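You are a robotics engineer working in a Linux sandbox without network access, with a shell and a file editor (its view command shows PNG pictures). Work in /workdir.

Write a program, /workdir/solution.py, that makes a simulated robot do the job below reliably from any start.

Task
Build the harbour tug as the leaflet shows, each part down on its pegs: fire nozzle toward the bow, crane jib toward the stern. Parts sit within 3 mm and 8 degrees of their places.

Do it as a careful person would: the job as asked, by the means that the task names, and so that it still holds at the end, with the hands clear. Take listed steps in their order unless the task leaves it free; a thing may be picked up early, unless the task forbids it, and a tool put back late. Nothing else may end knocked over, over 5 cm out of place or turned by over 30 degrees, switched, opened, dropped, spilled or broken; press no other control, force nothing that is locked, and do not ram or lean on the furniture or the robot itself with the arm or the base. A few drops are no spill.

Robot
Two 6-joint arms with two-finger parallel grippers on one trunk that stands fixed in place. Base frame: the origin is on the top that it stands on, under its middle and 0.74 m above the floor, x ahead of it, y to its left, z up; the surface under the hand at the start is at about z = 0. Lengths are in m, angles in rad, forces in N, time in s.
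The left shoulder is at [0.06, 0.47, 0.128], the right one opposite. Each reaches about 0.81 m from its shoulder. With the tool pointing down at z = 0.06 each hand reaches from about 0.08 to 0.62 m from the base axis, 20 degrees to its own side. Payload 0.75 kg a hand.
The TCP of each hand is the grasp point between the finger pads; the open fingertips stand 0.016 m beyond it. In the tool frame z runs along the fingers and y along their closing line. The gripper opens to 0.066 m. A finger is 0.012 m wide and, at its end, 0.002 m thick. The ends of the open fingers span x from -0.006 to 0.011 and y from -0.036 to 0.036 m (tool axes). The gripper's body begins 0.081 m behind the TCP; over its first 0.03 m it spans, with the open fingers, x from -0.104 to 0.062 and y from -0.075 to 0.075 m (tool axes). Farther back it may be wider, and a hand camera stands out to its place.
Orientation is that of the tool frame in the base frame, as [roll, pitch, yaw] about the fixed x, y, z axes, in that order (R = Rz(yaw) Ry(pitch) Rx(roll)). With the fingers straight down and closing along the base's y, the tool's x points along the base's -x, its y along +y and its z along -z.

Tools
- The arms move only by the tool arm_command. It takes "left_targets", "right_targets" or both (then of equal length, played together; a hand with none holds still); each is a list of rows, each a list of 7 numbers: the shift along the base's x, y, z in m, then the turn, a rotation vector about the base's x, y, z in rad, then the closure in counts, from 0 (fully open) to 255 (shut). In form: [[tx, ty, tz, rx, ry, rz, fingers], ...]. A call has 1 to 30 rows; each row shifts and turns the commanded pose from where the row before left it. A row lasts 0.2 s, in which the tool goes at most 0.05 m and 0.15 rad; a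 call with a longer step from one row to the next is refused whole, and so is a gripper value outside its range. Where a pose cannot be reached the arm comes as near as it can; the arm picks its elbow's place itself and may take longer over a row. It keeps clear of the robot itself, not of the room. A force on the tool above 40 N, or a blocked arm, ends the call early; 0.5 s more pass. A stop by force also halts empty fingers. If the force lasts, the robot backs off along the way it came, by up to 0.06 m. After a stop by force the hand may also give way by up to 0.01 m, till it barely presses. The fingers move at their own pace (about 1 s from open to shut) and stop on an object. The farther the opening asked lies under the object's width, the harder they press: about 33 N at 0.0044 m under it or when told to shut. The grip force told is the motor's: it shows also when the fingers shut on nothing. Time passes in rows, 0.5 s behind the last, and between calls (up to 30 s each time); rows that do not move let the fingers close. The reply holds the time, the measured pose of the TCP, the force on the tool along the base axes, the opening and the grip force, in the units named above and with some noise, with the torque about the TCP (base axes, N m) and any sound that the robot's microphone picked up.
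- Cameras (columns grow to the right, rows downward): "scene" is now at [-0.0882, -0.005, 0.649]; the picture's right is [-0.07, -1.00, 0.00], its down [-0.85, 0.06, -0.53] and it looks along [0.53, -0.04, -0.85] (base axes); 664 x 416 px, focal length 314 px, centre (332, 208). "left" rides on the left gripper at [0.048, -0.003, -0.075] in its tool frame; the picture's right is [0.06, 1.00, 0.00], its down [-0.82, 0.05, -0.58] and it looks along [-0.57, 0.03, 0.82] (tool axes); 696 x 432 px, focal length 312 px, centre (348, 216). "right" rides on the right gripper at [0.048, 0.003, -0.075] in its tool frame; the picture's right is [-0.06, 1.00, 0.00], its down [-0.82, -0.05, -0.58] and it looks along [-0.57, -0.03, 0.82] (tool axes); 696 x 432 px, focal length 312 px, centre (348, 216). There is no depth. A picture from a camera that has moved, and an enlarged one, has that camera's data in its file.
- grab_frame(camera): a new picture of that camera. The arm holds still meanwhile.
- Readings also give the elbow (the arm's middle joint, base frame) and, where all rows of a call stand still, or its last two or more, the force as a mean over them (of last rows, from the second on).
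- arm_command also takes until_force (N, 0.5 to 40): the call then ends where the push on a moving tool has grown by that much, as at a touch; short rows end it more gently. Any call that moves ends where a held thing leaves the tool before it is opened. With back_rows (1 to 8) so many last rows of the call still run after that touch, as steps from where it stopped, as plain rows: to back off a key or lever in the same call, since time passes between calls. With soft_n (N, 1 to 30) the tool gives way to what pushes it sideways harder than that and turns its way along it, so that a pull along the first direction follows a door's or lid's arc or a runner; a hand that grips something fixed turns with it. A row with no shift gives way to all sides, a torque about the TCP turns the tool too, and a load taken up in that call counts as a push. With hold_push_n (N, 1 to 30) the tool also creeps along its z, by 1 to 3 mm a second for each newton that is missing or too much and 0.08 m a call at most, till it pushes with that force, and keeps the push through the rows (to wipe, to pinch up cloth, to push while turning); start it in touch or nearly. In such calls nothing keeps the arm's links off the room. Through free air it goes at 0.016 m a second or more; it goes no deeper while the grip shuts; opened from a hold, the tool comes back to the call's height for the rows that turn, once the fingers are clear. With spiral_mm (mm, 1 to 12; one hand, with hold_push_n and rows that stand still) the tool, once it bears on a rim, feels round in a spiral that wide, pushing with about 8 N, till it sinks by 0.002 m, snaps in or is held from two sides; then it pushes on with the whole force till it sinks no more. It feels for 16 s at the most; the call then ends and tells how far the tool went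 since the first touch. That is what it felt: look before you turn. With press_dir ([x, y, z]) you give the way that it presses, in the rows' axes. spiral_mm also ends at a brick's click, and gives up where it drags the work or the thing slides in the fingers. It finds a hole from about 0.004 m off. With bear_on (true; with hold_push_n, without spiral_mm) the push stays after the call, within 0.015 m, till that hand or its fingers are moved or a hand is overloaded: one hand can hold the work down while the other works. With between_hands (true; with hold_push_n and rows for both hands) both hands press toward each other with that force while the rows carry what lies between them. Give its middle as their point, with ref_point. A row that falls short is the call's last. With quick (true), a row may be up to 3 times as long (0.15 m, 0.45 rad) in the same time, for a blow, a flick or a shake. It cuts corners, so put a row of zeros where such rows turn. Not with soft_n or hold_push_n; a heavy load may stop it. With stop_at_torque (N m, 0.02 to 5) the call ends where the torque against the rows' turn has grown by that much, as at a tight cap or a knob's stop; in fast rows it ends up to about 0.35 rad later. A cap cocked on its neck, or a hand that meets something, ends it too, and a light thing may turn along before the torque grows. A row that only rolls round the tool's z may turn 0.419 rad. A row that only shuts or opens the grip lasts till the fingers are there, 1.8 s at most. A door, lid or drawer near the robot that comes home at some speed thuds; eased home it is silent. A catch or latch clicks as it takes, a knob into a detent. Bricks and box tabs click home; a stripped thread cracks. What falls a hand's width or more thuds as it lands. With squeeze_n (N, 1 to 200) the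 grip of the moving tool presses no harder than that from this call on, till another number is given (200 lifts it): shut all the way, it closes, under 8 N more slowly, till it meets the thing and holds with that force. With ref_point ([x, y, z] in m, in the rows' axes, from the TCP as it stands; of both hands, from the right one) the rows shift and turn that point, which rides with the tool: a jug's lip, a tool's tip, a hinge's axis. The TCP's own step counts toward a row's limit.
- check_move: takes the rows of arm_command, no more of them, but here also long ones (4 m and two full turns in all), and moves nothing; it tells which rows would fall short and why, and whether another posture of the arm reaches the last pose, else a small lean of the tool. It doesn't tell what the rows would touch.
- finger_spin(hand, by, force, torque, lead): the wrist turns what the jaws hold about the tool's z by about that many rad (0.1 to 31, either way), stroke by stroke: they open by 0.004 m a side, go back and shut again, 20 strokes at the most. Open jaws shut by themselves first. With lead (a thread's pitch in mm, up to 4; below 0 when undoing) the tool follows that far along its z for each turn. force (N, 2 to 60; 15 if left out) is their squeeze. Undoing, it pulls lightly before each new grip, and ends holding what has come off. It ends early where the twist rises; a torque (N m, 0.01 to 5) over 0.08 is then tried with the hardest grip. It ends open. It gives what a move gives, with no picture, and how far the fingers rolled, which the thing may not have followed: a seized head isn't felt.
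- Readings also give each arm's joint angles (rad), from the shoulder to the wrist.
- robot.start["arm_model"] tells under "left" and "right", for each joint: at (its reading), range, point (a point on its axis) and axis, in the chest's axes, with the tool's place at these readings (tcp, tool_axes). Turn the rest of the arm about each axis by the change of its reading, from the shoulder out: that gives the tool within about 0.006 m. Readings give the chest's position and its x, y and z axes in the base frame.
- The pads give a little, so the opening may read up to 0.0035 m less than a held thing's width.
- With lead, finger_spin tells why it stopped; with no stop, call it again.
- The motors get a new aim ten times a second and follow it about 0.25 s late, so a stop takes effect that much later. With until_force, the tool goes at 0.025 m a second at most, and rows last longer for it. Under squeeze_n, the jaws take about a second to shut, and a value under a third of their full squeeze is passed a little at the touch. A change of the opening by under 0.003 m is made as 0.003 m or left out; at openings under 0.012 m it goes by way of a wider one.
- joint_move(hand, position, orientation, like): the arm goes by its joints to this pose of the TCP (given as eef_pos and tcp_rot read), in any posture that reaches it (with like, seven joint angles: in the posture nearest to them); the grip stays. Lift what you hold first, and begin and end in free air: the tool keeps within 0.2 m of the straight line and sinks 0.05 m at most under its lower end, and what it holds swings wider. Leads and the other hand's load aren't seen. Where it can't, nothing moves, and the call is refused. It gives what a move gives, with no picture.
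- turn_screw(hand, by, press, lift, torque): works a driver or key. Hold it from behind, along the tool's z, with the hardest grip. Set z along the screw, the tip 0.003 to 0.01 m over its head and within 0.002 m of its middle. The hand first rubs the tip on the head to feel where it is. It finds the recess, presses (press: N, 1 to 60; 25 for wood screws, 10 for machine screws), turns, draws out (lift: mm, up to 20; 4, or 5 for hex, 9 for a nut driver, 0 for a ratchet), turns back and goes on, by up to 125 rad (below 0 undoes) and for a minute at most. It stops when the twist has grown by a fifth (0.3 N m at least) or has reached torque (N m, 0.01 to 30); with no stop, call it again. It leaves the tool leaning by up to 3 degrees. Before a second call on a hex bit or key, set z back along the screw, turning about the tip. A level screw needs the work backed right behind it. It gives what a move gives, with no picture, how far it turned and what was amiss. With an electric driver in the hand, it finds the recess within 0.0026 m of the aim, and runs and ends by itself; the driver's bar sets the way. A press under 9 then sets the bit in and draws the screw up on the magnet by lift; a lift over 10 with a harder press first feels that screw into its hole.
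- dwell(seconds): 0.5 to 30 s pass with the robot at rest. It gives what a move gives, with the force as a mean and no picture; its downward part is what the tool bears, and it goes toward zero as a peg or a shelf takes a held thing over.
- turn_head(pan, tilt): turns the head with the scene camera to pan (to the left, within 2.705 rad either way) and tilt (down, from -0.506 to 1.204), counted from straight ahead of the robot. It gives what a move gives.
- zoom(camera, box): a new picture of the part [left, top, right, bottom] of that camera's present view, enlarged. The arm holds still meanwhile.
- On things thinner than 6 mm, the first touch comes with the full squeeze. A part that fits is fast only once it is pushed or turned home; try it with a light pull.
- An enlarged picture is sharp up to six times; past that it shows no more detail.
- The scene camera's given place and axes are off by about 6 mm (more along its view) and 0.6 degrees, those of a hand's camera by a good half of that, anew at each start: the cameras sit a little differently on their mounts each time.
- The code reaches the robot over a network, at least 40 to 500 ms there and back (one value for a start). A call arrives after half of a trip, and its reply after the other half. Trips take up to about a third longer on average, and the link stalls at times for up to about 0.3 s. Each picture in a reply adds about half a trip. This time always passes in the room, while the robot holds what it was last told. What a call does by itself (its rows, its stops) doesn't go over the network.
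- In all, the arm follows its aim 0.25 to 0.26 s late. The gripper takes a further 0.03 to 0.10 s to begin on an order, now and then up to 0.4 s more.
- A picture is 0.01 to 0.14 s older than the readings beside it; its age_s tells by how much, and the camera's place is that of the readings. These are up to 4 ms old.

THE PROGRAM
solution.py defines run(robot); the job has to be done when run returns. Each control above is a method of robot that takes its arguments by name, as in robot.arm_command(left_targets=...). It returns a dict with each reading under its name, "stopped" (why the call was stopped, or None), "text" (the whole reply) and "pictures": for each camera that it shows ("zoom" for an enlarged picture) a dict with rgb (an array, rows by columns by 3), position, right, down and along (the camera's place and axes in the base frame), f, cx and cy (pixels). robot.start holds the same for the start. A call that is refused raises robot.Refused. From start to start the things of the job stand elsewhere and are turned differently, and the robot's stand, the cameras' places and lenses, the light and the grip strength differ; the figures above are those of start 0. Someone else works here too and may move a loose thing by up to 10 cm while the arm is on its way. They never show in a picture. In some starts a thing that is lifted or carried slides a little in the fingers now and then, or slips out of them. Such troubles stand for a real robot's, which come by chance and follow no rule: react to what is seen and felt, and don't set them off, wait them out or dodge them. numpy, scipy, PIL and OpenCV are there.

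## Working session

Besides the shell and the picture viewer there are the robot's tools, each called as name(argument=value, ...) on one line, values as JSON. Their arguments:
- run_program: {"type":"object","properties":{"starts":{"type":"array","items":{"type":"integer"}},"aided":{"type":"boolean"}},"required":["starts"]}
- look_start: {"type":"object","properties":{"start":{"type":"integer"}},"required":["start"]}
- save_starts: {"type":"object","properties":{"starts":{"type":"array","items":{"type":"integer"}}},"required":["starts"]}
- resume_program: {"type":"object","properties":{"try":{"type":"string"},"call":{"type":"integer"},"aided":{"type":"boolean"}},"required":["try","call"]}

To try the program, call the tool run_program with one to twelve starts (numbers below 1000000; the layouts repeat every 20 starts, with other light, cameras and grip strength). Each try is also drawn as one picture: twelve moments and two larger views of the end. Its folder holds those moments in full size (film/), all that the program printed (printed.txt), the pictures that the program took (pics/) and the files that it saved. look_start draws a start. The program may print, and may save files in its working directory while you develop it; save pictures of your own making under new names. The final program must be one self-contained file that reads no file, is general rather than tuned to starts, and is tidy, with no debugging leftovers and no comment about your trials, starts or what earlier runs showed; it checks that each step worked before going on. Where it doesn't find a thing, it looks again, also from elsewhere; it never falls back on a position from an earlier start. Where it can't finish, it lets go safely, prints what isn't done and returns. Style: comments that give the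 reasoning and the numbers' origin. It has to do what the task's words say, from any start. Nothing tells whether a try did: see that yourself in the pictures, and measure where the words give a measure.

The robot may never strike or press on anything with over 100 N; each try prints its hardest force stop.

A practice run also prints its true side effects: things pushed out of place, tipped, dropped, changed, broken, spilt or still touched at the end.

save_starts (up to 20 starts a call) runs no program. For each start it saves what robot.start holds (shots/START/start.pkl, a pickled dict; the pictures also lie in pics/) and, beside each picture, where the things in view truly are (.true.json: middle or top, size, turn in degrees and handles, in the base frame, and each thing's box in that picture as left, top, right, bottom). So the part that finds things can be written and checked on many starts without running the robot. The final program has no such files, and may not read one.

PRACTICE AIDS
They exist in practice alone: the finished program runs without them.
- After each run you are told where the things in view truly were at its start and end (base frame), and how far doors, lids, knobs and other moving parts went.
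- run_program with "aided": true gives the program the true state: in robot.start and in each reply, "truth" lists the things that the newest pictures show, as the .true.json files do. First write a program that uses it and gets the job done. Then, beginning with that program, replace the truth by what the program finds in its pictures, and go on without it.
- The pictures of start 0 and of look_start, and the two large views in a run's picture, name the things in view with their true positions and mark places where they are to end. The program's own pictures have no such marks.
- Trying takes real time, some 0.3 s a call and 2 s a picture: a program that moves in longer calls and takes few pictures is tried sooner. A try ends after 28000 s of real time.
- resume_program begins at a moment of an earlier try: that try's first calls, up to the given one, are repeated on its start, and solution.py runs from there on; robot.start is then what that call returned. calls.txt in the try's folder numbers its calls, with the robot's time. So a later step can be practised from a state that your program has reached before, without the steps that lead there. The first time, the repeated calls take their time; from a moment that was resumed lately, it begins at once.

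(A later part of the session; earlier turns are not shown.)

run_program(starts=[172,173,174,175,176,177,178,179,180,181,182,183])

```text
start 172: the program ran to its end; ended at 1210 s after 735 calls; force stops 0; side effects: none; picture: runs/027_start172/film.png
truly, at the start (base frame, m): tug hull middle [0.238, -0.172, 0.037], turned -91.0 degrees; deckhouse middle [0.396, 0.054, 0.017], turned -65.0 degrees; towing winch middle [0.083, -0.152, 0.015], turned -37.0 degrees; towing post middle [0.115, 0.126, 0.014], turned -128.0 degrees; deck hatch middle [0.32, -0.561, 0.006], turned 65.0 degrees; anchor windlass middle [0.312, 0.206, 0.012], turned -28.0 degrees; capstan middle [0.413, -0.438, 0.011], turned -68.0 degrees; bollard middle [0.106, 0.07, 0.01], turned -46.0 degrees; bollard middle [0.124, -0.321, 0.01], turned -153.0 degrees; life raft middle [0.353, -0.204, 0.011], turned 42.0 degrees; life raft middle [0.17, 0.108, 0.011], turned -149.0 degrees; lifeboat middle [0.096, -0.245, 0.012], turned 24.0 degrees; crane post middle [0.42, -0.064, 0.022], turned -126.0 degrees; crane jib middle [0.429, -0.148, 0.012], turned 48.0 degrees; smoke stack middle [0.375, 0.181, 0.02], turned 17.0 degrees; smoke stack middle [0.402, -0.309, 0.02], turned 171.0 degrees
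truly, at the end (base frame, m): tug hull middle [0.239, -0.172, 0.037], turned -90.0 degrees; deckhouse middle [0.239, -0.202, 0.083], turned -90.0 degrees; towing winch middle [0.083, -0.152, 0.015], turned -37.0 degrees; towing post middle [0.115, 0.126, 0.014], turned -128.0 degrees; deck hatch middle [0.32, -0.561, 0.006], turned 65.0 degrees; anchor windlass middle [0.312, 0.206, 0.012], turned -28.0 degrees; capstan middle [0.413, -0.438, 0.011], turned -68.0 degrees; bollard middle [0.106, 0.07, 0.01], turned -46.0 degrees; bollard middle [0.044, -0.353, 0.01], turned 157.0 degrees; life raft middle [0.353, -0.204, 0.011], turned 42.0 degrees; life raft middle [0.17, 0.108, 0.011], turned -149.0 degrees; lifeboat middle [0.026, -0.283, 0.009], turned 66.0 degrees; crane post middle [0.42, -0.064, 0.022], turned -126.0 degrees; crane jib middle [0.429, -0.148, 0.012], turned 48.0 degrees; smoke stack middle [0.375, 0.181, 0.02], turned 17.0 degrees; smoke stack middle [0.402, -0.309, 0.02], turned 171.0 degrees
Setback: the deckhouse is no longer there.
Setback: test drop of the deckhouse.
Setback: test drop of the wheelhouse.
Setback: the right arm was stopped: out of reach.
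Setback: test drop of the roof.
Setback: the roof is not to be seen in the fingers.
force False left []
calls 735 real 4338

start 173: the program ran to its end; ended at 779 s after 456 calls; force stops 0; side effects: none; picture: runs/027_start173/film.png
truly, at the start (base frame, m): tug hull middle [0.311, -0.151, 0.037], turned -91.0 degrees; deckhouse middle [0.458, -0.101, 0.017], turned 60.0 degrees; towing winch middle [0.182, -0.6, 0.015], turned 21.0 degrees; towing post middle [0.183, 0.157, 0.014], turned -86.0 degrees; deck hatch middle [0.387, -0.51, 0.006], turned 173.0 degrees; anchor windlass middle [0.473, 0.045, 0.012], turned -8.0 degrees; capstan middle [0.217, -0.18, 0.011], turned -178.0 degrees; bollard middle [0.438, 0.17, 0.01], turned -60.0 degrees; bollard middle [0.299, -0.431, 0.01], turned 53.0 degrees; life raft middle [0.494, -0.476, 0.011], turned 167.0 degrees; life raft middle [0.344, 0.148, 0.011], turned -43.0 degrees; lifeboat middle [0.095, -0.341, 0.012], turned 34.0 degrees; crane post middle [0.313, 0.199, 0.022], turned -72.0 degrees; crane jib middle [0.367, 0.087, 0.012], turned 28.0 degrees; smoke stack middle [0.095, 0.071, 0.02], turned 28.0 degrees; smoke stack middle [0.305, -0.473, 0.02], turned 87.0 degrees
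truly, at the end (base frame, m): tug hull middle [0.31, -0.151, 0.037], turned -91.0 degrees; deckhouse middle [0.309, -0.181, 0.083], turned -92.0 degrees; towing post middle [0.183, 0.157, 0.014], turned -86.0 degrees; deck hatch middle [0.387, -0.51, 0.006], turned 173.0 degrees; anchor windlass middle [0.473, 0.045, 0.012], turned -8.0 degrees; capstan middle [0.217, -0.18, 0.011], turned -178.0 degrees; bollard middle [0.438, 0.17, 0.01], turned -60.0 degrees; bollard middle [0.299, -0.431, 0.01], turned 53.0 degrees; life raft middle [0.494, -0.476, 0.011], turned 167.0 degrees; life raft middle [0.344, 0.148, 0.011], turned -43.0 degrees; lifeboat middle [0.095, -0.341, 0.012], turned 34.0 degrees; crane post middle [0.313, 0.199, 0.022], turned -72.0 degrees; crane jib middle [0.367, 0.087, 0.012], turned 28.0 degrees; smoke stack middle [0.095, 0.071, 0.02], turned 28.0 degrees; smoke stack middle [0.305, -0.473, 0.02], turned 87.0 degrees; fire nozzle middle [0.243, -0.433, 0.013], turned -103.0 degrees
Setback: test drop of the deckhouse.
Setback: test drop of the wheelhouse.
Setback: the right arm was stopped: stopped in row 7 (right hand): the held thing left the tool; the commanded pose is now the measured one.
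Setback: test drop of the roof.
force True left []
calls 456 real 2551

start 174: the program ran to its end; ended at 2934 s after 1329 calls; force stops 0; side effects: tug capstan on the floor; picture: runs/027_start174/film.png
truly, at the start (base frame, m): tug hull middle [0.297, -0.036, 0.037], turned -88.0 degrees; deckhouse middle [0.454, 0.265, 0.017], turned -90.0 degrees; towing winch middle [0.442, -0.192, 0.015], turned 117.0 degrees; towing post middle [0.245, 0.349, 0.014], turned -125.0 degrees; deck hatch middle [0.458, -0.12, 0.006], turned -165.0 degrees; anchor windlass middle [0.459, -0.041, 0.012], turned -127.0 degrees; capstan middle [0.186, -0.12, 0.011], turned 49.0 degrees; bollard middle [0.42, 0.143, 0.01], turned -76.0 degrees; bollard middle [0.25, -0.339, 0.01], turned -152.0 degrees; life raft middle [0.453, -0.327, 0.011], turned 58.0 degrees; life raft middle [0.179, 0.24, 0.011], turned -158.0 degrees; lifeboat middle [0.304, -0.511, 0.012], turned 112.0 degrees; crane post middle [0.474, 0.161, 0.022], turned 18.0 degrees; crane jib middle [0.426, 0.399, 0.012], turned 148.0 degrees; smoke stack middle [0.166, 0.141, 0.02], turned -134.0 degrees; smoke stack middle [0.088, -0.087, 0.02], turned 11.0 degrees
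truly, at the end (base frame, m): tug hull middle [0.3, -0.036, 0.037], turned -89.0 degrees; deckhouse middle [0.3, -0.066, 0.083], turned -89.0 degrees; towing winch middle [0.442, -0.193, 0.015], turned 115.0 degrees; towing post middle [0.245, 0.349, 0.014], turned -125.0 degrees; deck hatch middle [0.471, -0.116, 0.006], turned -162.0 degrees; anchor windlass middle [0.459, -0.041, 0.012], turned -127.0 degrees; bollard middle [0.42, 0.143, 0.01], turned -76.0 degrees; bollard middle [0.25, -0.339, 0.01], turned -152.0 degrees; life raft middle [0.453, -0.327, 0.011], turned 58.0 degrees; life raft middle [0.179, 0.24, 0.011], turned -158.0 degrees; lifeboat middle [0.304, -0.511, 0.012], turned 112.0 degrees; crane post middle [0.474, 0.161, 0.022], turned 18.0 degrees; crane jib middle [0.426, 0.399, 0.012], turned 148.0 degrees; smoke stack middle [0.166, 0.141, 0.02], turned -134.0 degrees; smoke stack middle [0.088, -0.087, 0.02], turned 11.0 degrees; fire nozzle middle [0.211, -0.496, 0.013], turned 64.0 degrees
Setback: test drop of the deckhouse.
Setback: the right camera doesn't find the tug.
Setback: test drop of the wheelhouse.
Setback: test drop of the roof.
Setback: the roof doesn't lie as it seemed to.
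force True left []
calls 1329 real 5610

start 175: the program ran to its end; ended at 927 s after 461 calls; force stops 0; side effects: none; picture: runs/027_start175/film.png
truly, at the start (base frame, m): tug hull middle [0.251, -0.04, 0.037], turned -90.0 degrees; deckhouse middle [0.401, 0.306, 0.017], turned 38.0 degrees; towing winch middle [0.378, -0.435, 0.015], turned -32.0 degrees; towing post middle [0.237, 0.312, 0.014], turned 115.0 degrees; deck hatch middle [0.154, -0.295, 0.006], turned 23.0 degrees; anchor windlass middle [0.363, 0.008, 0.012], turned 96.0 degrees; capstan middle [0.1, -0.123, 0.011], turned -176.0 degrees; bollard middle [0.447, 0.032, 0.01], turned 154.0 degrees; bollard middle [0.427, -0.305, 0.01], turned -105.0 degrees; life raft middle [0.427, -0.206, 0.011], turned -9.0 degrees; life raft middle [0.189, 0.431, 0.011], turned 94.0 degrees; lifeboat middle [0.221, -0.318, 0.012], turned -110.0 degrees; crane post middle [0.377, 0.189, 0.022], turned -109.0 degrees; crane jib middle [0.383, 0.427, 0.012], turned 5.0 degrees; smoke stack middle [0.404, -0.046, 0.02], turned -57.0 degrees; smoke stack middle [0.11, -0.351, 0.02], turned -12.0 degrees
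truly, at the end (base frame, m): tug hull middle [0.251, -0.04, 0.037], turned -90.0 degrees; deckhouse middle [0.251, -0.07, 0.083], turned -90.0 degrees; towing winch middle [0.378, -0.435, 0.015], turned -32.0 degrees; towing post middle [0.237, 0.312, 0.014], turned 115.0 degrees; deck hatch middle [0.154, -0.295, 0.006], turned 23.0 degrees; anchor windlass middle [0.363, 0.008, 0.012], turned 96.0 degrees; capstan middle [0.035, -0.111, 0.011], turned -173.0 degrees; bollard middle [0.447, 0.032, 0.01], turned 154.0 degrees; bollard middle [0.427, -0.305, 0.01], turned -105.0 degrees; life raft middle [0.427, -0.206, 0.011], turned -9.0 degrees; life raft middle [0.189, 0.431, 0.011], turned 94.0 degrees; lifeboat middle [0.221, -0.318, 0.012], turned -110.0 degrees; crane post middle [0.377, 0.189, 0.022], turned -109.0 degrees; crane jib middle [0.383, 0.427, 0.012], turned 5.0 degrees; smoke stack middle [0.404, -0.046, 0.02], turned -57.0 degrees; smoke stack middle [0.11, -0.351, 0.02], turned -12.0 degrees
Setback: test drop of the deckhouse.
Setback: test drop of the wheelhouse.
Setback: test drop of the roof.
force False left []
calls 461 real 3179

start 176: the program ran to its end; ended at 1390 s after 667 calls; force stops 0; side effects: tug nozzle is still touched; picture: runs/027_start176/film.png
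truly, at the start (base frame, m): tug hull middle [0.292, -0.239, 0.037], turned -89.0 degrees; deckhouse middle [0.447, 0.102, 0.017], turned 114.0 degrees; towing winch middle [0.229, -0.561, 0.015], turned -87.0 degrees; towing post middle [0.091, -0.086, 0.014], turned 22.0 degrees; deck hatch middle [0.369, -0.509, 0.006], turned -122.0 degrees; anchor windlass middle [0.177, 0.207, 0.012], turned 54.0 degrees; capstan middle [0.46, -0.612, 0.011], turned -135.0 degrees; bollard middle [0.405, 0.208, 0.01], turned 24.0 degrees; bollard middle [0.207, -0.619, 0.01], turned -135.0 degrees; life raft middle [0.297, -0.479, 0.011], turned -83.0 degrees; life raft middle [0.234, 0.151, 0.011], turned -80.0 degrees; lifeboat middle [0.452, -0.438, 0.012], turned 100.0 degrees; crane post middle [0.273, 0.189, 0.022], turned -138.0 degrees; crane jib middle [0.466, -0.101, 0.012], turned -58.0 degrees; smoke stack middle [0.17, -0.114, 0.02], turned -153.0 degrees; smoke stack middle [0.541, -0.281, 0.02], turned 175.0 degrees
truly, at the end (base frame, m): tug hull middle [0.292, -0.239, 0.037], turned -89.0 degrees; deckhouse middle [0.293, -0.268, 0.083], turned -89.0 degrees; towing winch middle [0.229, -0.561, 0.015], turned -87.0 degrees; towing post middle [0.091, -0.086, 0.014], turned 22.0 degrees; deck hatch middle [0.369, -0.509, 0.006], turned -122.0 degrees; anchor windlass middle [0.177, 0.207, 0.012], turned 54.0 degrees; capstan middle [0.46, -0.612, 0.011], turned -135.0 degrees; bollard middle [0.405, 0.208, 0.01], turned 24.0 degrees; life raft middle [0.297, -0.479, 0.011], turned -83.0 degrees; life raft middle [0.234, 0.151, 0.011], turned -80.0 degrees; lifeboat middle [0.452, -0.438, 0.012], turned 100.0 degrees; crane post middle [0.273, 0.189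, 0.022], turned -138.0 degrees; crane jib middle [0.466, -0.101, 0.012], turned -58.0 degrees; smoke stack middle [0.17, -0.114, 0.02], turned -153.0 degrees; smoke stack middle [0.541, -0.281, 0.02], turned 175.0 degrees; fire nozzle middle [0.143, -0.436, 0.019], turned -15.0 degrees
Setback: the deckhouse is no longer there.
Setback: test drop of the deckhouse.
Setback: test drop of the wheelhouse.
Setback: test drop of the roof.
Setback: the roof doesn't lie as it seemed to.
Setback: the roof doesn't lie as it seemed to.
force True left []
calls 667 real 4202

start 177: the program ran to its end; ended at 1143 s after 499 calls; force stops 0; side effects: none; picture: runs/027_start177/film.png
truly, at the start (base frame, m): tug hull middle [0.282, -0.052, 0.037], turned -89.0 degrees; deckhouse middle [0.383, 0.235, 0.017], turned -71.0 degrees; towing winch middle [0.262, -0.295, 0.015], turned 167.0 degrees; towing post middle [0.185, 0.345, 0.014], turned -117.0 degrees; deck hatch middle [0.474, -0.216, 0.006], turned 166.0 degrees; anchor windlass middle [0.481, 0.048, 0.012], turned 35.0 degrees; capstan middle [0.225, -0.368, 0.011], turned 56.0 degrees; bollard middle [0.086, 0.154, 0.01], turned -39.0 degrees; bollard middle [0.123, -0.267, 0.01], turned -32.0 degrees; life raft middle [0.502, -0.336, 0.011], turned 71.0 degrees; life raft middle [0.083, 0.345, 0.011], turned -31.0 degrees; lifeboat middle [0.333, -0.324, 0.012], turned -147.0 degrees; crane post middle [0.236, 0.248, 0.022], turned 64.0 degrees; crane jib middle [0.385, -0.006, 0.012], turned -102.0 degrees; smoke stack middle [0.118, -0.056, 0.02], turned -175.0 degrees; smoke stack middle [0.38, -0.259, 0.02], turned -70.0 degrees
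truly, at the end (base frame, m): tug hull middle [0.282, -0.052, 0.037], turned -89.0 degrees; deckhouse middle [0.283, -0.082, 0.083], turned -89.0 degrees; towing winch middle [0.262, -0.295, 0.015], turned 167.0 degrees; towing post middle [0.185, 0.345, 0.014], turned -117.0 degrees; deck hatch middle [0.474, -0.216, 0.006], turned 166.0 degrees; anchor windlass middle [0.481, 0.048, 0.012], turned 35.0 degrees; capstan middle [0.225, -0.368, 0.011], turned 56.0 degrees; bollard middle [0.086, 0.154, 0.01], turned -39.0 degrees; bollard middle [0.123, -0.267, 0.01], turned -32.0 degrees; life raft middle [0.502, -0.336, 0.011], turned 71.0 degrees; life raft middle [0.083, 0.345, 0.011], turned -31.0 degrees; lifeboat middle [0.333, -0.324, 0.012], turned -147.0 degrees; crane post middle [0.236, 0.248, 0.022], turned 64.0 degrees; crane jib middle [0.369, 0.016, 0.012], turned -140.0 degrees; smoke stack middle [0.118, -0.056, 0.02], turned -175.0 degrees; smoke stack middle [0.38, -0.259, 0.02], turned -70.0 degrees
Setback: test drop of the deckhouse.
Setback: there is no free place for the deckhouse.
Setback: test drop of the wheelhouse.
Setback: test drop of the roof.
Setback: the roof doesn't lie as it seemed to.
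force False left []
calls 499 real 4026

start 178: the program ran to its end; ended at 902 s after 408 calls; force stops 0; side effects: none; picture: runs/027_start178/film.png
truly, at the start (base frame, m): tug hull middle [0.344, -0.166, 0.037], turned -90.0 degrees; deckhouse middle [0.37, 0.167, 0.017], turned -9.0 degrees; towing winch middle [0.295, -0.484, 0.015], turned 168.0 degrees; towing post middle [0.433, 0.073, 0.014], turned -152.0 degrees; deck hatch middle [0.315, -0.544, 0.006], turned -97.0 degrees; anchor windlass middle [0.453, -0.166, 0.012], turned 99.0 degrees; capstan middle [0.373, -0.43, 0.011], turned -39.0 degrees; bollard middle [0.4, 0.316, 0.01], turned 101.0 degrees; bollard middle [0.46, -0.417, 0.01], turned -141.0 degrees; life raft middle [0.34, -0.445, 0.011], turned -90.0 degrees; life raft middle [0.172, -0.014, 0.011], turned -20.0 degrees; lifeboat middle [0.382, -0.5, 0.012], turned 153.0 degrees; crane post middle [0.151, -0.179, 0.022], turned -103.0 degrees; crane jib middle [0.462, 0.323, 0.012], turned 174.0 degrees; smoke stack middle [0.443, 0.006, 0.02], turned 137.0 degrees; smoke stack middle [0.202, -0.356, 0.02], turned -30.0 degrees
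truly, at the end (base frame, m): tug hull middle [0.344, -0.166, 0.037], turned -90.0 degrees; deckhouse middle [0.344, -0.195, 0.083], turned -90.0 degrees; towing winch middle [0.295, -0.484, 0.015], turned 168.0 degrees; towing post middle [0.433, 0.073, 0.014], turned -152.0 degrees; deck hatch middle [0.315, -0.544, 0.006], turned -97.0 degrees; anchor windlass middle [0.451, -0.179, 0.012], turned 111.0 degrees; capstan middle [0.373, -0.43, 0.011], turned -39.0 degrees; bollard middle [0.4, 0.316, 0.01], turned 101.0 degrees; bollard middle [0.46, -0.417, 0.01], turned -141.0 degrees; life raft middle [0.34, -0.445, 0.011], turned -90.0 degrees; life raft middle [0.172, -0.014, 0.011], turned -20.0 degrees; lifeboat middle [0.382, -0.5, 0.012], turned 153.0 degrees; crane post middle [0.151, -0.179, 0.022], turned -103.0 degrees; crane jib middle [0.462, 0.323, 0.012], turned 174.0 degrees; smoke stack middle [0.443, 0.006, 0.02], turned 137.0 degrees; smoke stack middle [0.202, -0.356, 0.02], turned -30.0 degrees
Setback: test drop of the deckhouse.
Setback: test drop of the wheelhouse.
Setback: test drop of the roof.
force True left []
calls 408 real 2626

start 179: the program ran to its end; ended at 880 s after 360 calls; force stops 0; side effects: none; picture: runs/027_start179/film.png
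truly, at the start (base frame, m): tug hull middle [0.301, -0.24, 0.037], turned -90.0 degrees; deckhouse middle [0.189, 0.054, 0.017], turned 34.0 degrees; towing winch middle [0.385, -0.618, 0.015], turned 95.0 degrees; towing post middle [0.202, 0.175, 0.014], turned 55.0 degrees; deck hatch middle [0.164, -0.672, 0.006], turned 77.0 degrees; anchor windlass middle [0.375, 0.173, 0.012], turned 130.0 degrees; capstan middle [0.392, -0.18, 0.011], turned -94.0 degrees; bollard middle [0.337, 0.113, 0.01], turned 161.0 degrees; bollard middle [0.412, -0.505, 0.01], turned 60.0 degrees; life raft middle [0.238, -0.499, 0.011], turned -3.0 degrees; life raft middle [0.424, -0.136, 0.011], turned -39.0 degrees; lifeboat middle [0.349, -0.719, 0.012], turned 138.0 degrees; crane post middle [0.363, 0.236, 0.022], turned -20.0 degrees; crane jib middle [0.154, -0.164, 0.012], turned 39.0 degrees; smoke stack middle [0.321, -0.022, 0.02], turned -98.0 degrees; smoke stack middle [0.225, -0.606, 0.02], turned -38.0 degrees
truly, at the end (base frame, m): tug hull middle [0.301, -0.24, 0.037], turned -90.0 degrees; deckhouse middle [0.301, -0.27, 0.083], turned -90.0 degrees; towing winch middle [0.385, -0.618, 0.015], turned 95.0 degrees; towing post middle [0.202, 0.175, 0.014], turned 55.0 degrees; deck hatch middle [0.164, -0.672, 0.006], turned 77.0 degrees; anchor windlass middle [0.375, 0.173, 0.012], turned 130.0 degrees; bollard middle [0.337, 0.113, 0.01], turned 161.0 degrees; bollard middle [0.412, -0.505, 0.01], turned 60.0 degrees; life raft middle [0.238, -0.499, 0.011], turned -3.0 degrees; life raft middle [0.424, -0.136, 0.011], turned -39.0 degrees; lifeboat middle [0.349, -0.719, 0.012], turned 138.0 degrees; crane post middle [0.363, 0.236, 0.022], turned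 -20.0 degrees; crane jib middle [0.154, -0.164, 0.012], turned 39.0 degrees; smoke stack middle [0.321, -0.022, 0.02], turned -98.0 degrees; smoke stack middle [0.225, -0.606, 0.02], turned -38.0 degrees; wheelhouse middle [0.178, -0.37, 0.017], turned 105.0 degrees
Setback: test drop of the deckhouse.
Setback: test drop of the wheelhouse.
Setback: the right arm was stopped: out of reach.
Setback: the right arm was stopped: out of reach.
Setback: the right arm was stopped: out of reach.
Setback: the right arm was stopped: out of reach.
Setback: the right arm was stopped: out of reach.
Setback: the right arm was stopped: out of reach.
Setback: the right arm was stopped: out of reach.
Setback: the right arm was stopped: out of reach.
Setback: the right arm was stopped: out of reach.
Setback: the right arm was stopped: out of reach.
Setback: the right arm was stopped: out of reach.
Setback: the right arm was stopped: out of reach.
Setback: the right arm was stopped: out of reach.
Setback: the right arm was stopped: out of reach.
Setback: the right arm was stopped: out of reach.
Setback: the right arm was stopped: out of reach.
Setback: the right arm was stopped: out of reach.
Setback: the right arm was stopped: out of reach.
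Setback: the right arm was stopped: out of reach.
force True left ['wheelhouse', 'roof']
calls 360 real 3096

start 180: the program ran to its end; ended at 985 s after 699 calls; force stops 0; side effects: none; picture: runs/027_start180/film.png
truly, at the start (base frame, m): tug hull middle [0.201, -0.052, 0.037], turned -103.0 degrees; deckhouse middle [0.417, 0.391, 0.017], turned -70.0 degrees; towing winch middle [0.273, -0.347, 0.015], turned 118.0 degrees; towing post middle [0.198, 0.285, 0.014], turned -139.0 degrees; deck hatch middle [0.373, -0.239, 0.006], turned 98.0 degrees; anchor windlass middle [0.227, 0.231, 0.012], turned -41.0 degrees; capstan middle [0.358, -0.392, 0.011], turned -45.0 degrees; bollard middle [0.22, 0.411, 0.01], turned -146.0 degrees; bollard middle [0.423, -0.162, 0.01], turned 164.0 degrees; life raft middle [0.105, -0.34, 0.011], turned -79.0 degrees; life raft middle [0.398, 0.215, 0.011], turned 126.0 degrees; lifeboat middle [0.303, -0.417, 0.012], turned 125.0 degrees; crane post middle [0.047, 0.095, 0.022], turned 138.0 degrees; crane jib middle [0.295, 0.425, 0.012], turned 39.0 degrees; smoke stack middle [0.28, 0.185, 0.02], turned 48.0 degrees; smoke stack middle [0.349, -0.311, 0.02], turned -131.0 degrees
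truly, at the end (base frame, m): tug hull middle [0.202, -0.053, 0.037], turned -103.0 degrees; deckhouse middle [0.195, -0.082, 0.083], turned -103.0 degrees; towing winch middle [0.234, -0.393, 0.015], turned 101.0 degrees; towing post middle [0.198, 0.285, 0.014], turned -139.0 degrees; deck hatch middle [0.373, -0.239, 0.006], turned 98.0 degrees; anchor windlass middle [0.227, 0.231, 0.012], turned -41.0 degrees; capstan middle [0.358, -0.392, 0.011], turned -45.0 degrees; bollard middle [0.22, 0.411, 0.01], turned -146.0 degrees; bollard middle [0.423, -0.162, 0.01], turned 164.0 degrees; life raft middle [0.105, -0.34, 0.011], turned -79.0 degrees; life raft middle [0.398, 0.215, 0.011], turned 126.0 degrees; lifeboat middle [0.303, -0.417, 0.012], turned 125.0 degrees; crane post middle [0.047, 0.095, 0.022], turned 138.0 degrees; crane jib middle [0.295, 0.425, 0.012], turned 39.0 degrees; smoke stack middle [0.28, 0.185, 0.02], turned 48.0 degrees; smoke stack middle [0.373, -0.317, 0.008], turned -109.0 degrees
Setback: test drop of the deckhouse.
Setback: test drop of the wheelhouse.
Setback: test drop of the roof.
force True left []
calls 699 real 3246

start 181: the program ran to its end; ended at 785 s after 428 calls; force stops 0; side effects: none; picture: runs/027_start181/film.png
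truly, at the start (base frame, m): tug hull middle [0.328, -0.045, 0.037], turned -89.0 degrees; deckhouse middle [0.39, 0.325, 0.017], turned 125.0 degrees; towing winch middle [0.257, -0.328, 0.015], turned 81.0 degrees; towing post middle [0.491, -0.007, 0.014], turned 165.0 degrees; deck hatch middle [0.385, -0.363, 0.006], turned 130.0 degrees; anchor windlass middle [0.132, -0.051, 0.012], turned -53.0 degrees; capstan middle [0.348, -0.437, 0.011], turned -44.0 degrees; bollard middle [0.248, 0.379, 0.01], turned -143.0 degrees; bollard middle [0.178, -0.405, 0.01], turned 60.0 degrees; life raft middle [0.39, -0.278, 0.011], turned -14.0 degrees; life raft middle [0.272, 0.21, 0.011], turned -72.0 degrees; lifeboat middle [0.327, -0.269, 0.012], turned -174.0 degrees; crane post middle [0.205, 0.253, 0.022], turned 97.0 degrees; crane jib middle [0.496, 0.439, 0.012], turned -131.0 degrees; smoke stack middle [0.115, 0.2, 0.02], turned 2.0 degrees; smoke stack middle [0.433, -0.363, 0.02], turned -86.0 degrees
truly, at the end (base frame, m): tug hull middle [0.328, -0.045, 0.037], turned -89.0 degrees; deckhouse middle [0.329, -0.074, 0.083], turned -89.0 degrees; towing winch middle [0.257, -0.328, 0.015], turned 81.0 degrees; towing post middle [0.514, -0.008, 0.014], turned -126.0 degrees; deck hatch middle [0.385, -0.363, 0.006], turned 130.0 degrees; anchor windlass middle [0.132, -0.051, 0.012], turned -53.0 degrees; capstan middle [0.348, -0.437, 0.011], turned -44.0 degrees; bollard middle [0.248, 0.379, 0.01], turned -143.0 degrees; bollard middle [0.178, -0.405, 0.01], turned 60.0 degrees; life raft middle [0.39, -0.278, 0.011], turned -14.0 degrees; life raft middle [0.272, 0.21, 0.011], turned -72.0 degrees; lifeboat middle [0.327, -0.269, 0.012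], turned -174.0 degrees; crane post middle [0.205, 0.253, 0.022], turned 97.0 degrees; crane jib middle [0.496, 0.439, 0.012], turned -131.0 degrees; smoke stack middle [0.115, 0.2, 0.02], turned 2.0 degrees; smoke stack middle [0.433, -0.363, 0.02], turned -86.0 degrees
Setback: test drop of the deckhouse.
Setback: test drop of the wheelhouse.
Setback: test drop of the roof.
Setback: the right arm was stopped: stopped in row 6 (right hand): the held thing left the tool; the commanded pose is now the measured one.
force True left []
calls 428 real 2331

start 182: the program ran to its end; ended at 950 s after 476 calls; force stops 0; side effects: none; picture: runs/027_start182/film.png
truly, at the start (base frame, m): tug hull middle [0.251, -0.04, 0.037], turned -90.0 degrees; deckhouse middle [0.337, 0.322, 0.017], turned -178.0 degrees; towing winch middle [0.412, -0.271, 0.015], turned 12.0 degrees; towing post middle [0.179, 0.326, 0.014], turned -152.0 degrees; deck hatch middle [0.144, -0.201, 0.006], turned 89.0 degrees; anchor windlass middle [0.27, 0.406, 0.012], turned 106.0 degrees; capstan middle [0.104, -0.275, 0.011], turned 113.0 degrees; bollard middle [0.379, 0.044, 0.01], turned -99.0 degrees; bollard middle [0.425, -0.33, 0.01], turned 171.0 degrees; life raft middle [0.436, -0.493, 0.011], turned 55.0 degrees; life raft middle [0.048, 0.203, 0.011], turned 125.0 degrees; lifeboat middle [0.435, -0.129, 0.012], turned -170.0 degrees; crane post middle [0.351, 0.084, 0.022], turned 77.0 degrees; crane jib middle [0.353, 0.406, 0.012], turned 161.0 degrees; smoke stack middle [0.111, 0.114, 0.02], turned -135.0 degrees; smoke stack middle [0.377, -0.459, 0.02], turned 59.0 degrees
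truly, at the end (base frame, m): tug hull middle [0.251, -0.04, 0.037], turned -90.0 degrees; deckhouse middle [0.251, -0.07, 0.083], turned -90.0 degrees; towing winch middle [0.412, -0.271, 0.015], turned 12.0 degrees; towing post middle [0.179, 0.326, 0.014], turned -152.0 degrees; deck hatch middle [0.145, -0.234, 0.006], turned 85.0 degrees; anchor windlass middle [0.27, 0.406, 0.012], turned 106.0 degrees; capstan middle [0.104, -0.275, 0.011], turned 113.0 degrees; bollard middle [0.379, 0.044, 0.01], turned -99.0 degrees; bollard middle [0.425, -0.33, 0.01], turned 171.0 degrees; life raft middle [0.436, -0.493, 0.011], turned 55.0 degrees; life raft middle [0.048, 0.203, 0.011], turned 125.0 degrees; lifeboat middle [0.435, -0.129, 0.012], turned -170.0 degrees; crane post middle [0.351, 0.084, 0.022], turned 77.0 degrees; crane jib middle [0.353, 0.406, 0.012], turned 161.0 degrees; smoke stack middle [0.111, 0.114, 0.02], turned -135.0 degrees; smoke stack middle [0.377, -0.459, 0.02], turned 59.0 degrees
Setback: test drop of the deckhouse.
Setback: test drop of the wheelhouse.
Setback: the wheelhouse is no longer there.
Setback: test drop of the roof.
force False left []
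calls 476 real 3197

start 183: the program ran to its end; ended at 1033 s after 567 calls; force stops 0; side effects: none; picture: runs/027_start183/film.png
truly, at the start (base frame, m): tug hull middle [0.297, -0.041, 0.037], turned -91.0 degrees; deckhouse middle [0.456, 0.304, 0.017], turned -103.0 degrees; towing winch middle [0.257, -0.531, 0.015], turned -30.0 degrees; towing post middle [0.181, 0.209, 0.014], turned -110.0 degrees; deck hatch middle [0.171, -0.249, 0.006], turned 141.0 degrees; anchor windlass middle [0.431, 0.012, 0.012], turned 0.0 degrees; capstan middle [0.144, -0.34, 0.011], turned -118.0 degrees; bollard middle [0.311, 0.289, 0.01], turned 172.0 degrees; bollard middle [0.326, -0.377, 0.01], turned -140.0 degrees; life raft middle [0.327, -0.544, 0.011], turned -55.0 degrees; life raft middle [0.25, 0.429, 0.011], turned -28.0 degrees; lifeboat middle [0.419, -0.464, 0.012], turned 158.0 degrees; crane post middle [0.117, 0.095, 0.022], turned -131.0 degrees; crane jib middle [0.465, 0.085, 0.012], turned -152.0 degrees; smoke stack middle [0.443, 0.418, 0.02], turned -42.0 degrees; smoke stack middle [0.479, -0.13, 0.02], turned -134.0 degrees
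truly, at the end (base frame, m): tug hull middle [0.297, -0.041, 0.037], turned -91.0 degrees; deckhouse middle [0.296, -0.071, 0.083], turned -91.0 degrees; towing winch middle [0.257, -0.531, 0.015], turned -30.0 degrees; towing post middle [0.181, 0.209, 0.014], turned -110.0 degrees; deck hatch middle [0.171, -0.249, 0.006], turned 141.0 degrees; anchor windlass middle [0.431, 0.012, 0.012], turned 0.0 degrees; capstan middle [0.144, -0.34, 0.011], turned -118.0 degrees; bollard middle [0.311, 0.289, 0.01], turned 172.0 degrees; bollard middle [0.326, -0.377, 0.01], turned -140.0 degrees; life raft middle [0.327, -0.544, 0.011], turned -55.0 degrees; life raft middle [0.25, 0.429, 0.011], turned -28.0 degrees; lifeboat middle [0.419, -0.464, 0.012], turned 158.0 degrees; crane post middle [0.117, 0.095, 0.022], turned -131.0 degrees; crane jib middle [0.465, 0.085, 0.012], turned -152.0 degrees; smoke stack middle [0.443, 0.418, 0.02], turned -42.0 degrees; smoke stack middle [0.479, -0.13, 0.02], turned -134.0 degrees
Setback: test drop of the deckhouse.
Setback: the deckhouse can't be set in as it is held.
Setback: test drop of the wheelhouse.
Setback: test drop of the roof.
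force True left []
calls 567 real 3432
```

```bash
cd /workdir; ls runs | tail -15; grep -c "out of reach" runs/027_start179/notes.txt; grep -n "out of reach" runs/027_start179/notes.txt | head -20; grep -l POST runs/027_*/notes.txt; cat dev/notes.sh
```

```text
026_start163
026_start164
026_start168
027_start172
027_start173
027_start174
027_start175
027_start176
027_start177
027_start178
027_start179
027_start180
027_start181
027_start182
027_start183
38
173:right hand out of reach, approached as far as the arm can: row 5 (row 5: the arm would meet the robot's body; short by 0.003 m and 0.0 rad)
178: 324 MISHAP the right arm was stopped: out of reach 
196:right hand out of reach, approached as far as the arm can: row 1 (row 1: the arm would meet the robot's body; short by 0.008 m and 0.017 rad)
201: 326 MISHAP the right arm was stopped: out of reach 
219:right hand out of reach, approached as far as the arm can: row 1 (row 1: the arm would meet the robot's body; short by 0.007 m and 0.0 rad)
224: 328 MISHAP the right arm was stopped: out of reach 
242:right hand out of reach, approached as far as the arm can: row 1 (row 1: the arm would meet the robot's body; short by 0.008 m and 0.0 rad)
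247: 330 MISHAP the right arm was stopped: out of reach 
265:right hand out of reach, approached as far as the arm can: row 1 (row 1: the arm would meet the robot's body; short by 0.008 m and 0.0 rad)
270: 332 MISHAP the right arm was stopped: out of reach 
288:right hand out of reach, approached as far as the arm can: row 1 (row 1: the arm would meet the robot's body; short by 0.008 m and 0.0 rad)
293: 334 MISHAP the right arm was stopped: out of reach 
311:right hand out of reach, approached as far as the arm can: row 1 (row 1: the arm would meet the robot's body; short by 0.007 m and 0.0 rad)
316: 336 MISHAP the right arm was stopped: out of reach 
334:right hand out of reach, approached as far as the arm can: row 1 (row 1: the arm would meet the robot's body; short by 0.009 m and 0.0 rad)
339: 338 MISHAP the right arm was stopped: out of reach 
357:right hand out of reach, approached as far as the arm can: row 1 (row 1: the arm would meet the robot's body; short by 0.008 m and 0.0 rad)
362: 340 MISHAP the right arm was stopped: out of reach 
380:right hand out of reach, approached as far as the arm can: row 1 (row 1: the arm would meet the robot's body; short by 0.008 m and 0.0 rad)
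385: 342 MISHAP the right arm was stopped: out of reach 
runs/027_start173/notes.txt
runs/027_start174/notes.txt
runs/027_start175/notes.txt
runs/027_start176/notes.txt
runs/027_start178/notes.txt
runs/027_start181/notes.txt
runs/027_start182/notes.txt
runs/027_start183/notes.txt
#!/bin/bash
# notes of a run without routes and stop dumps: notes.sh run from to
grep -E '^ *[0-9]+ ' runs/$1/notes.txt | grep -v "   route\|    other" | awk -v a=${2:-0} -v b=${3:-99999} '$1>=a && $1<=b' | sed -E 's/np.float(64|32)//g; s/array//g; s/  +/ /g' | cut -c1-${4:-200}
```

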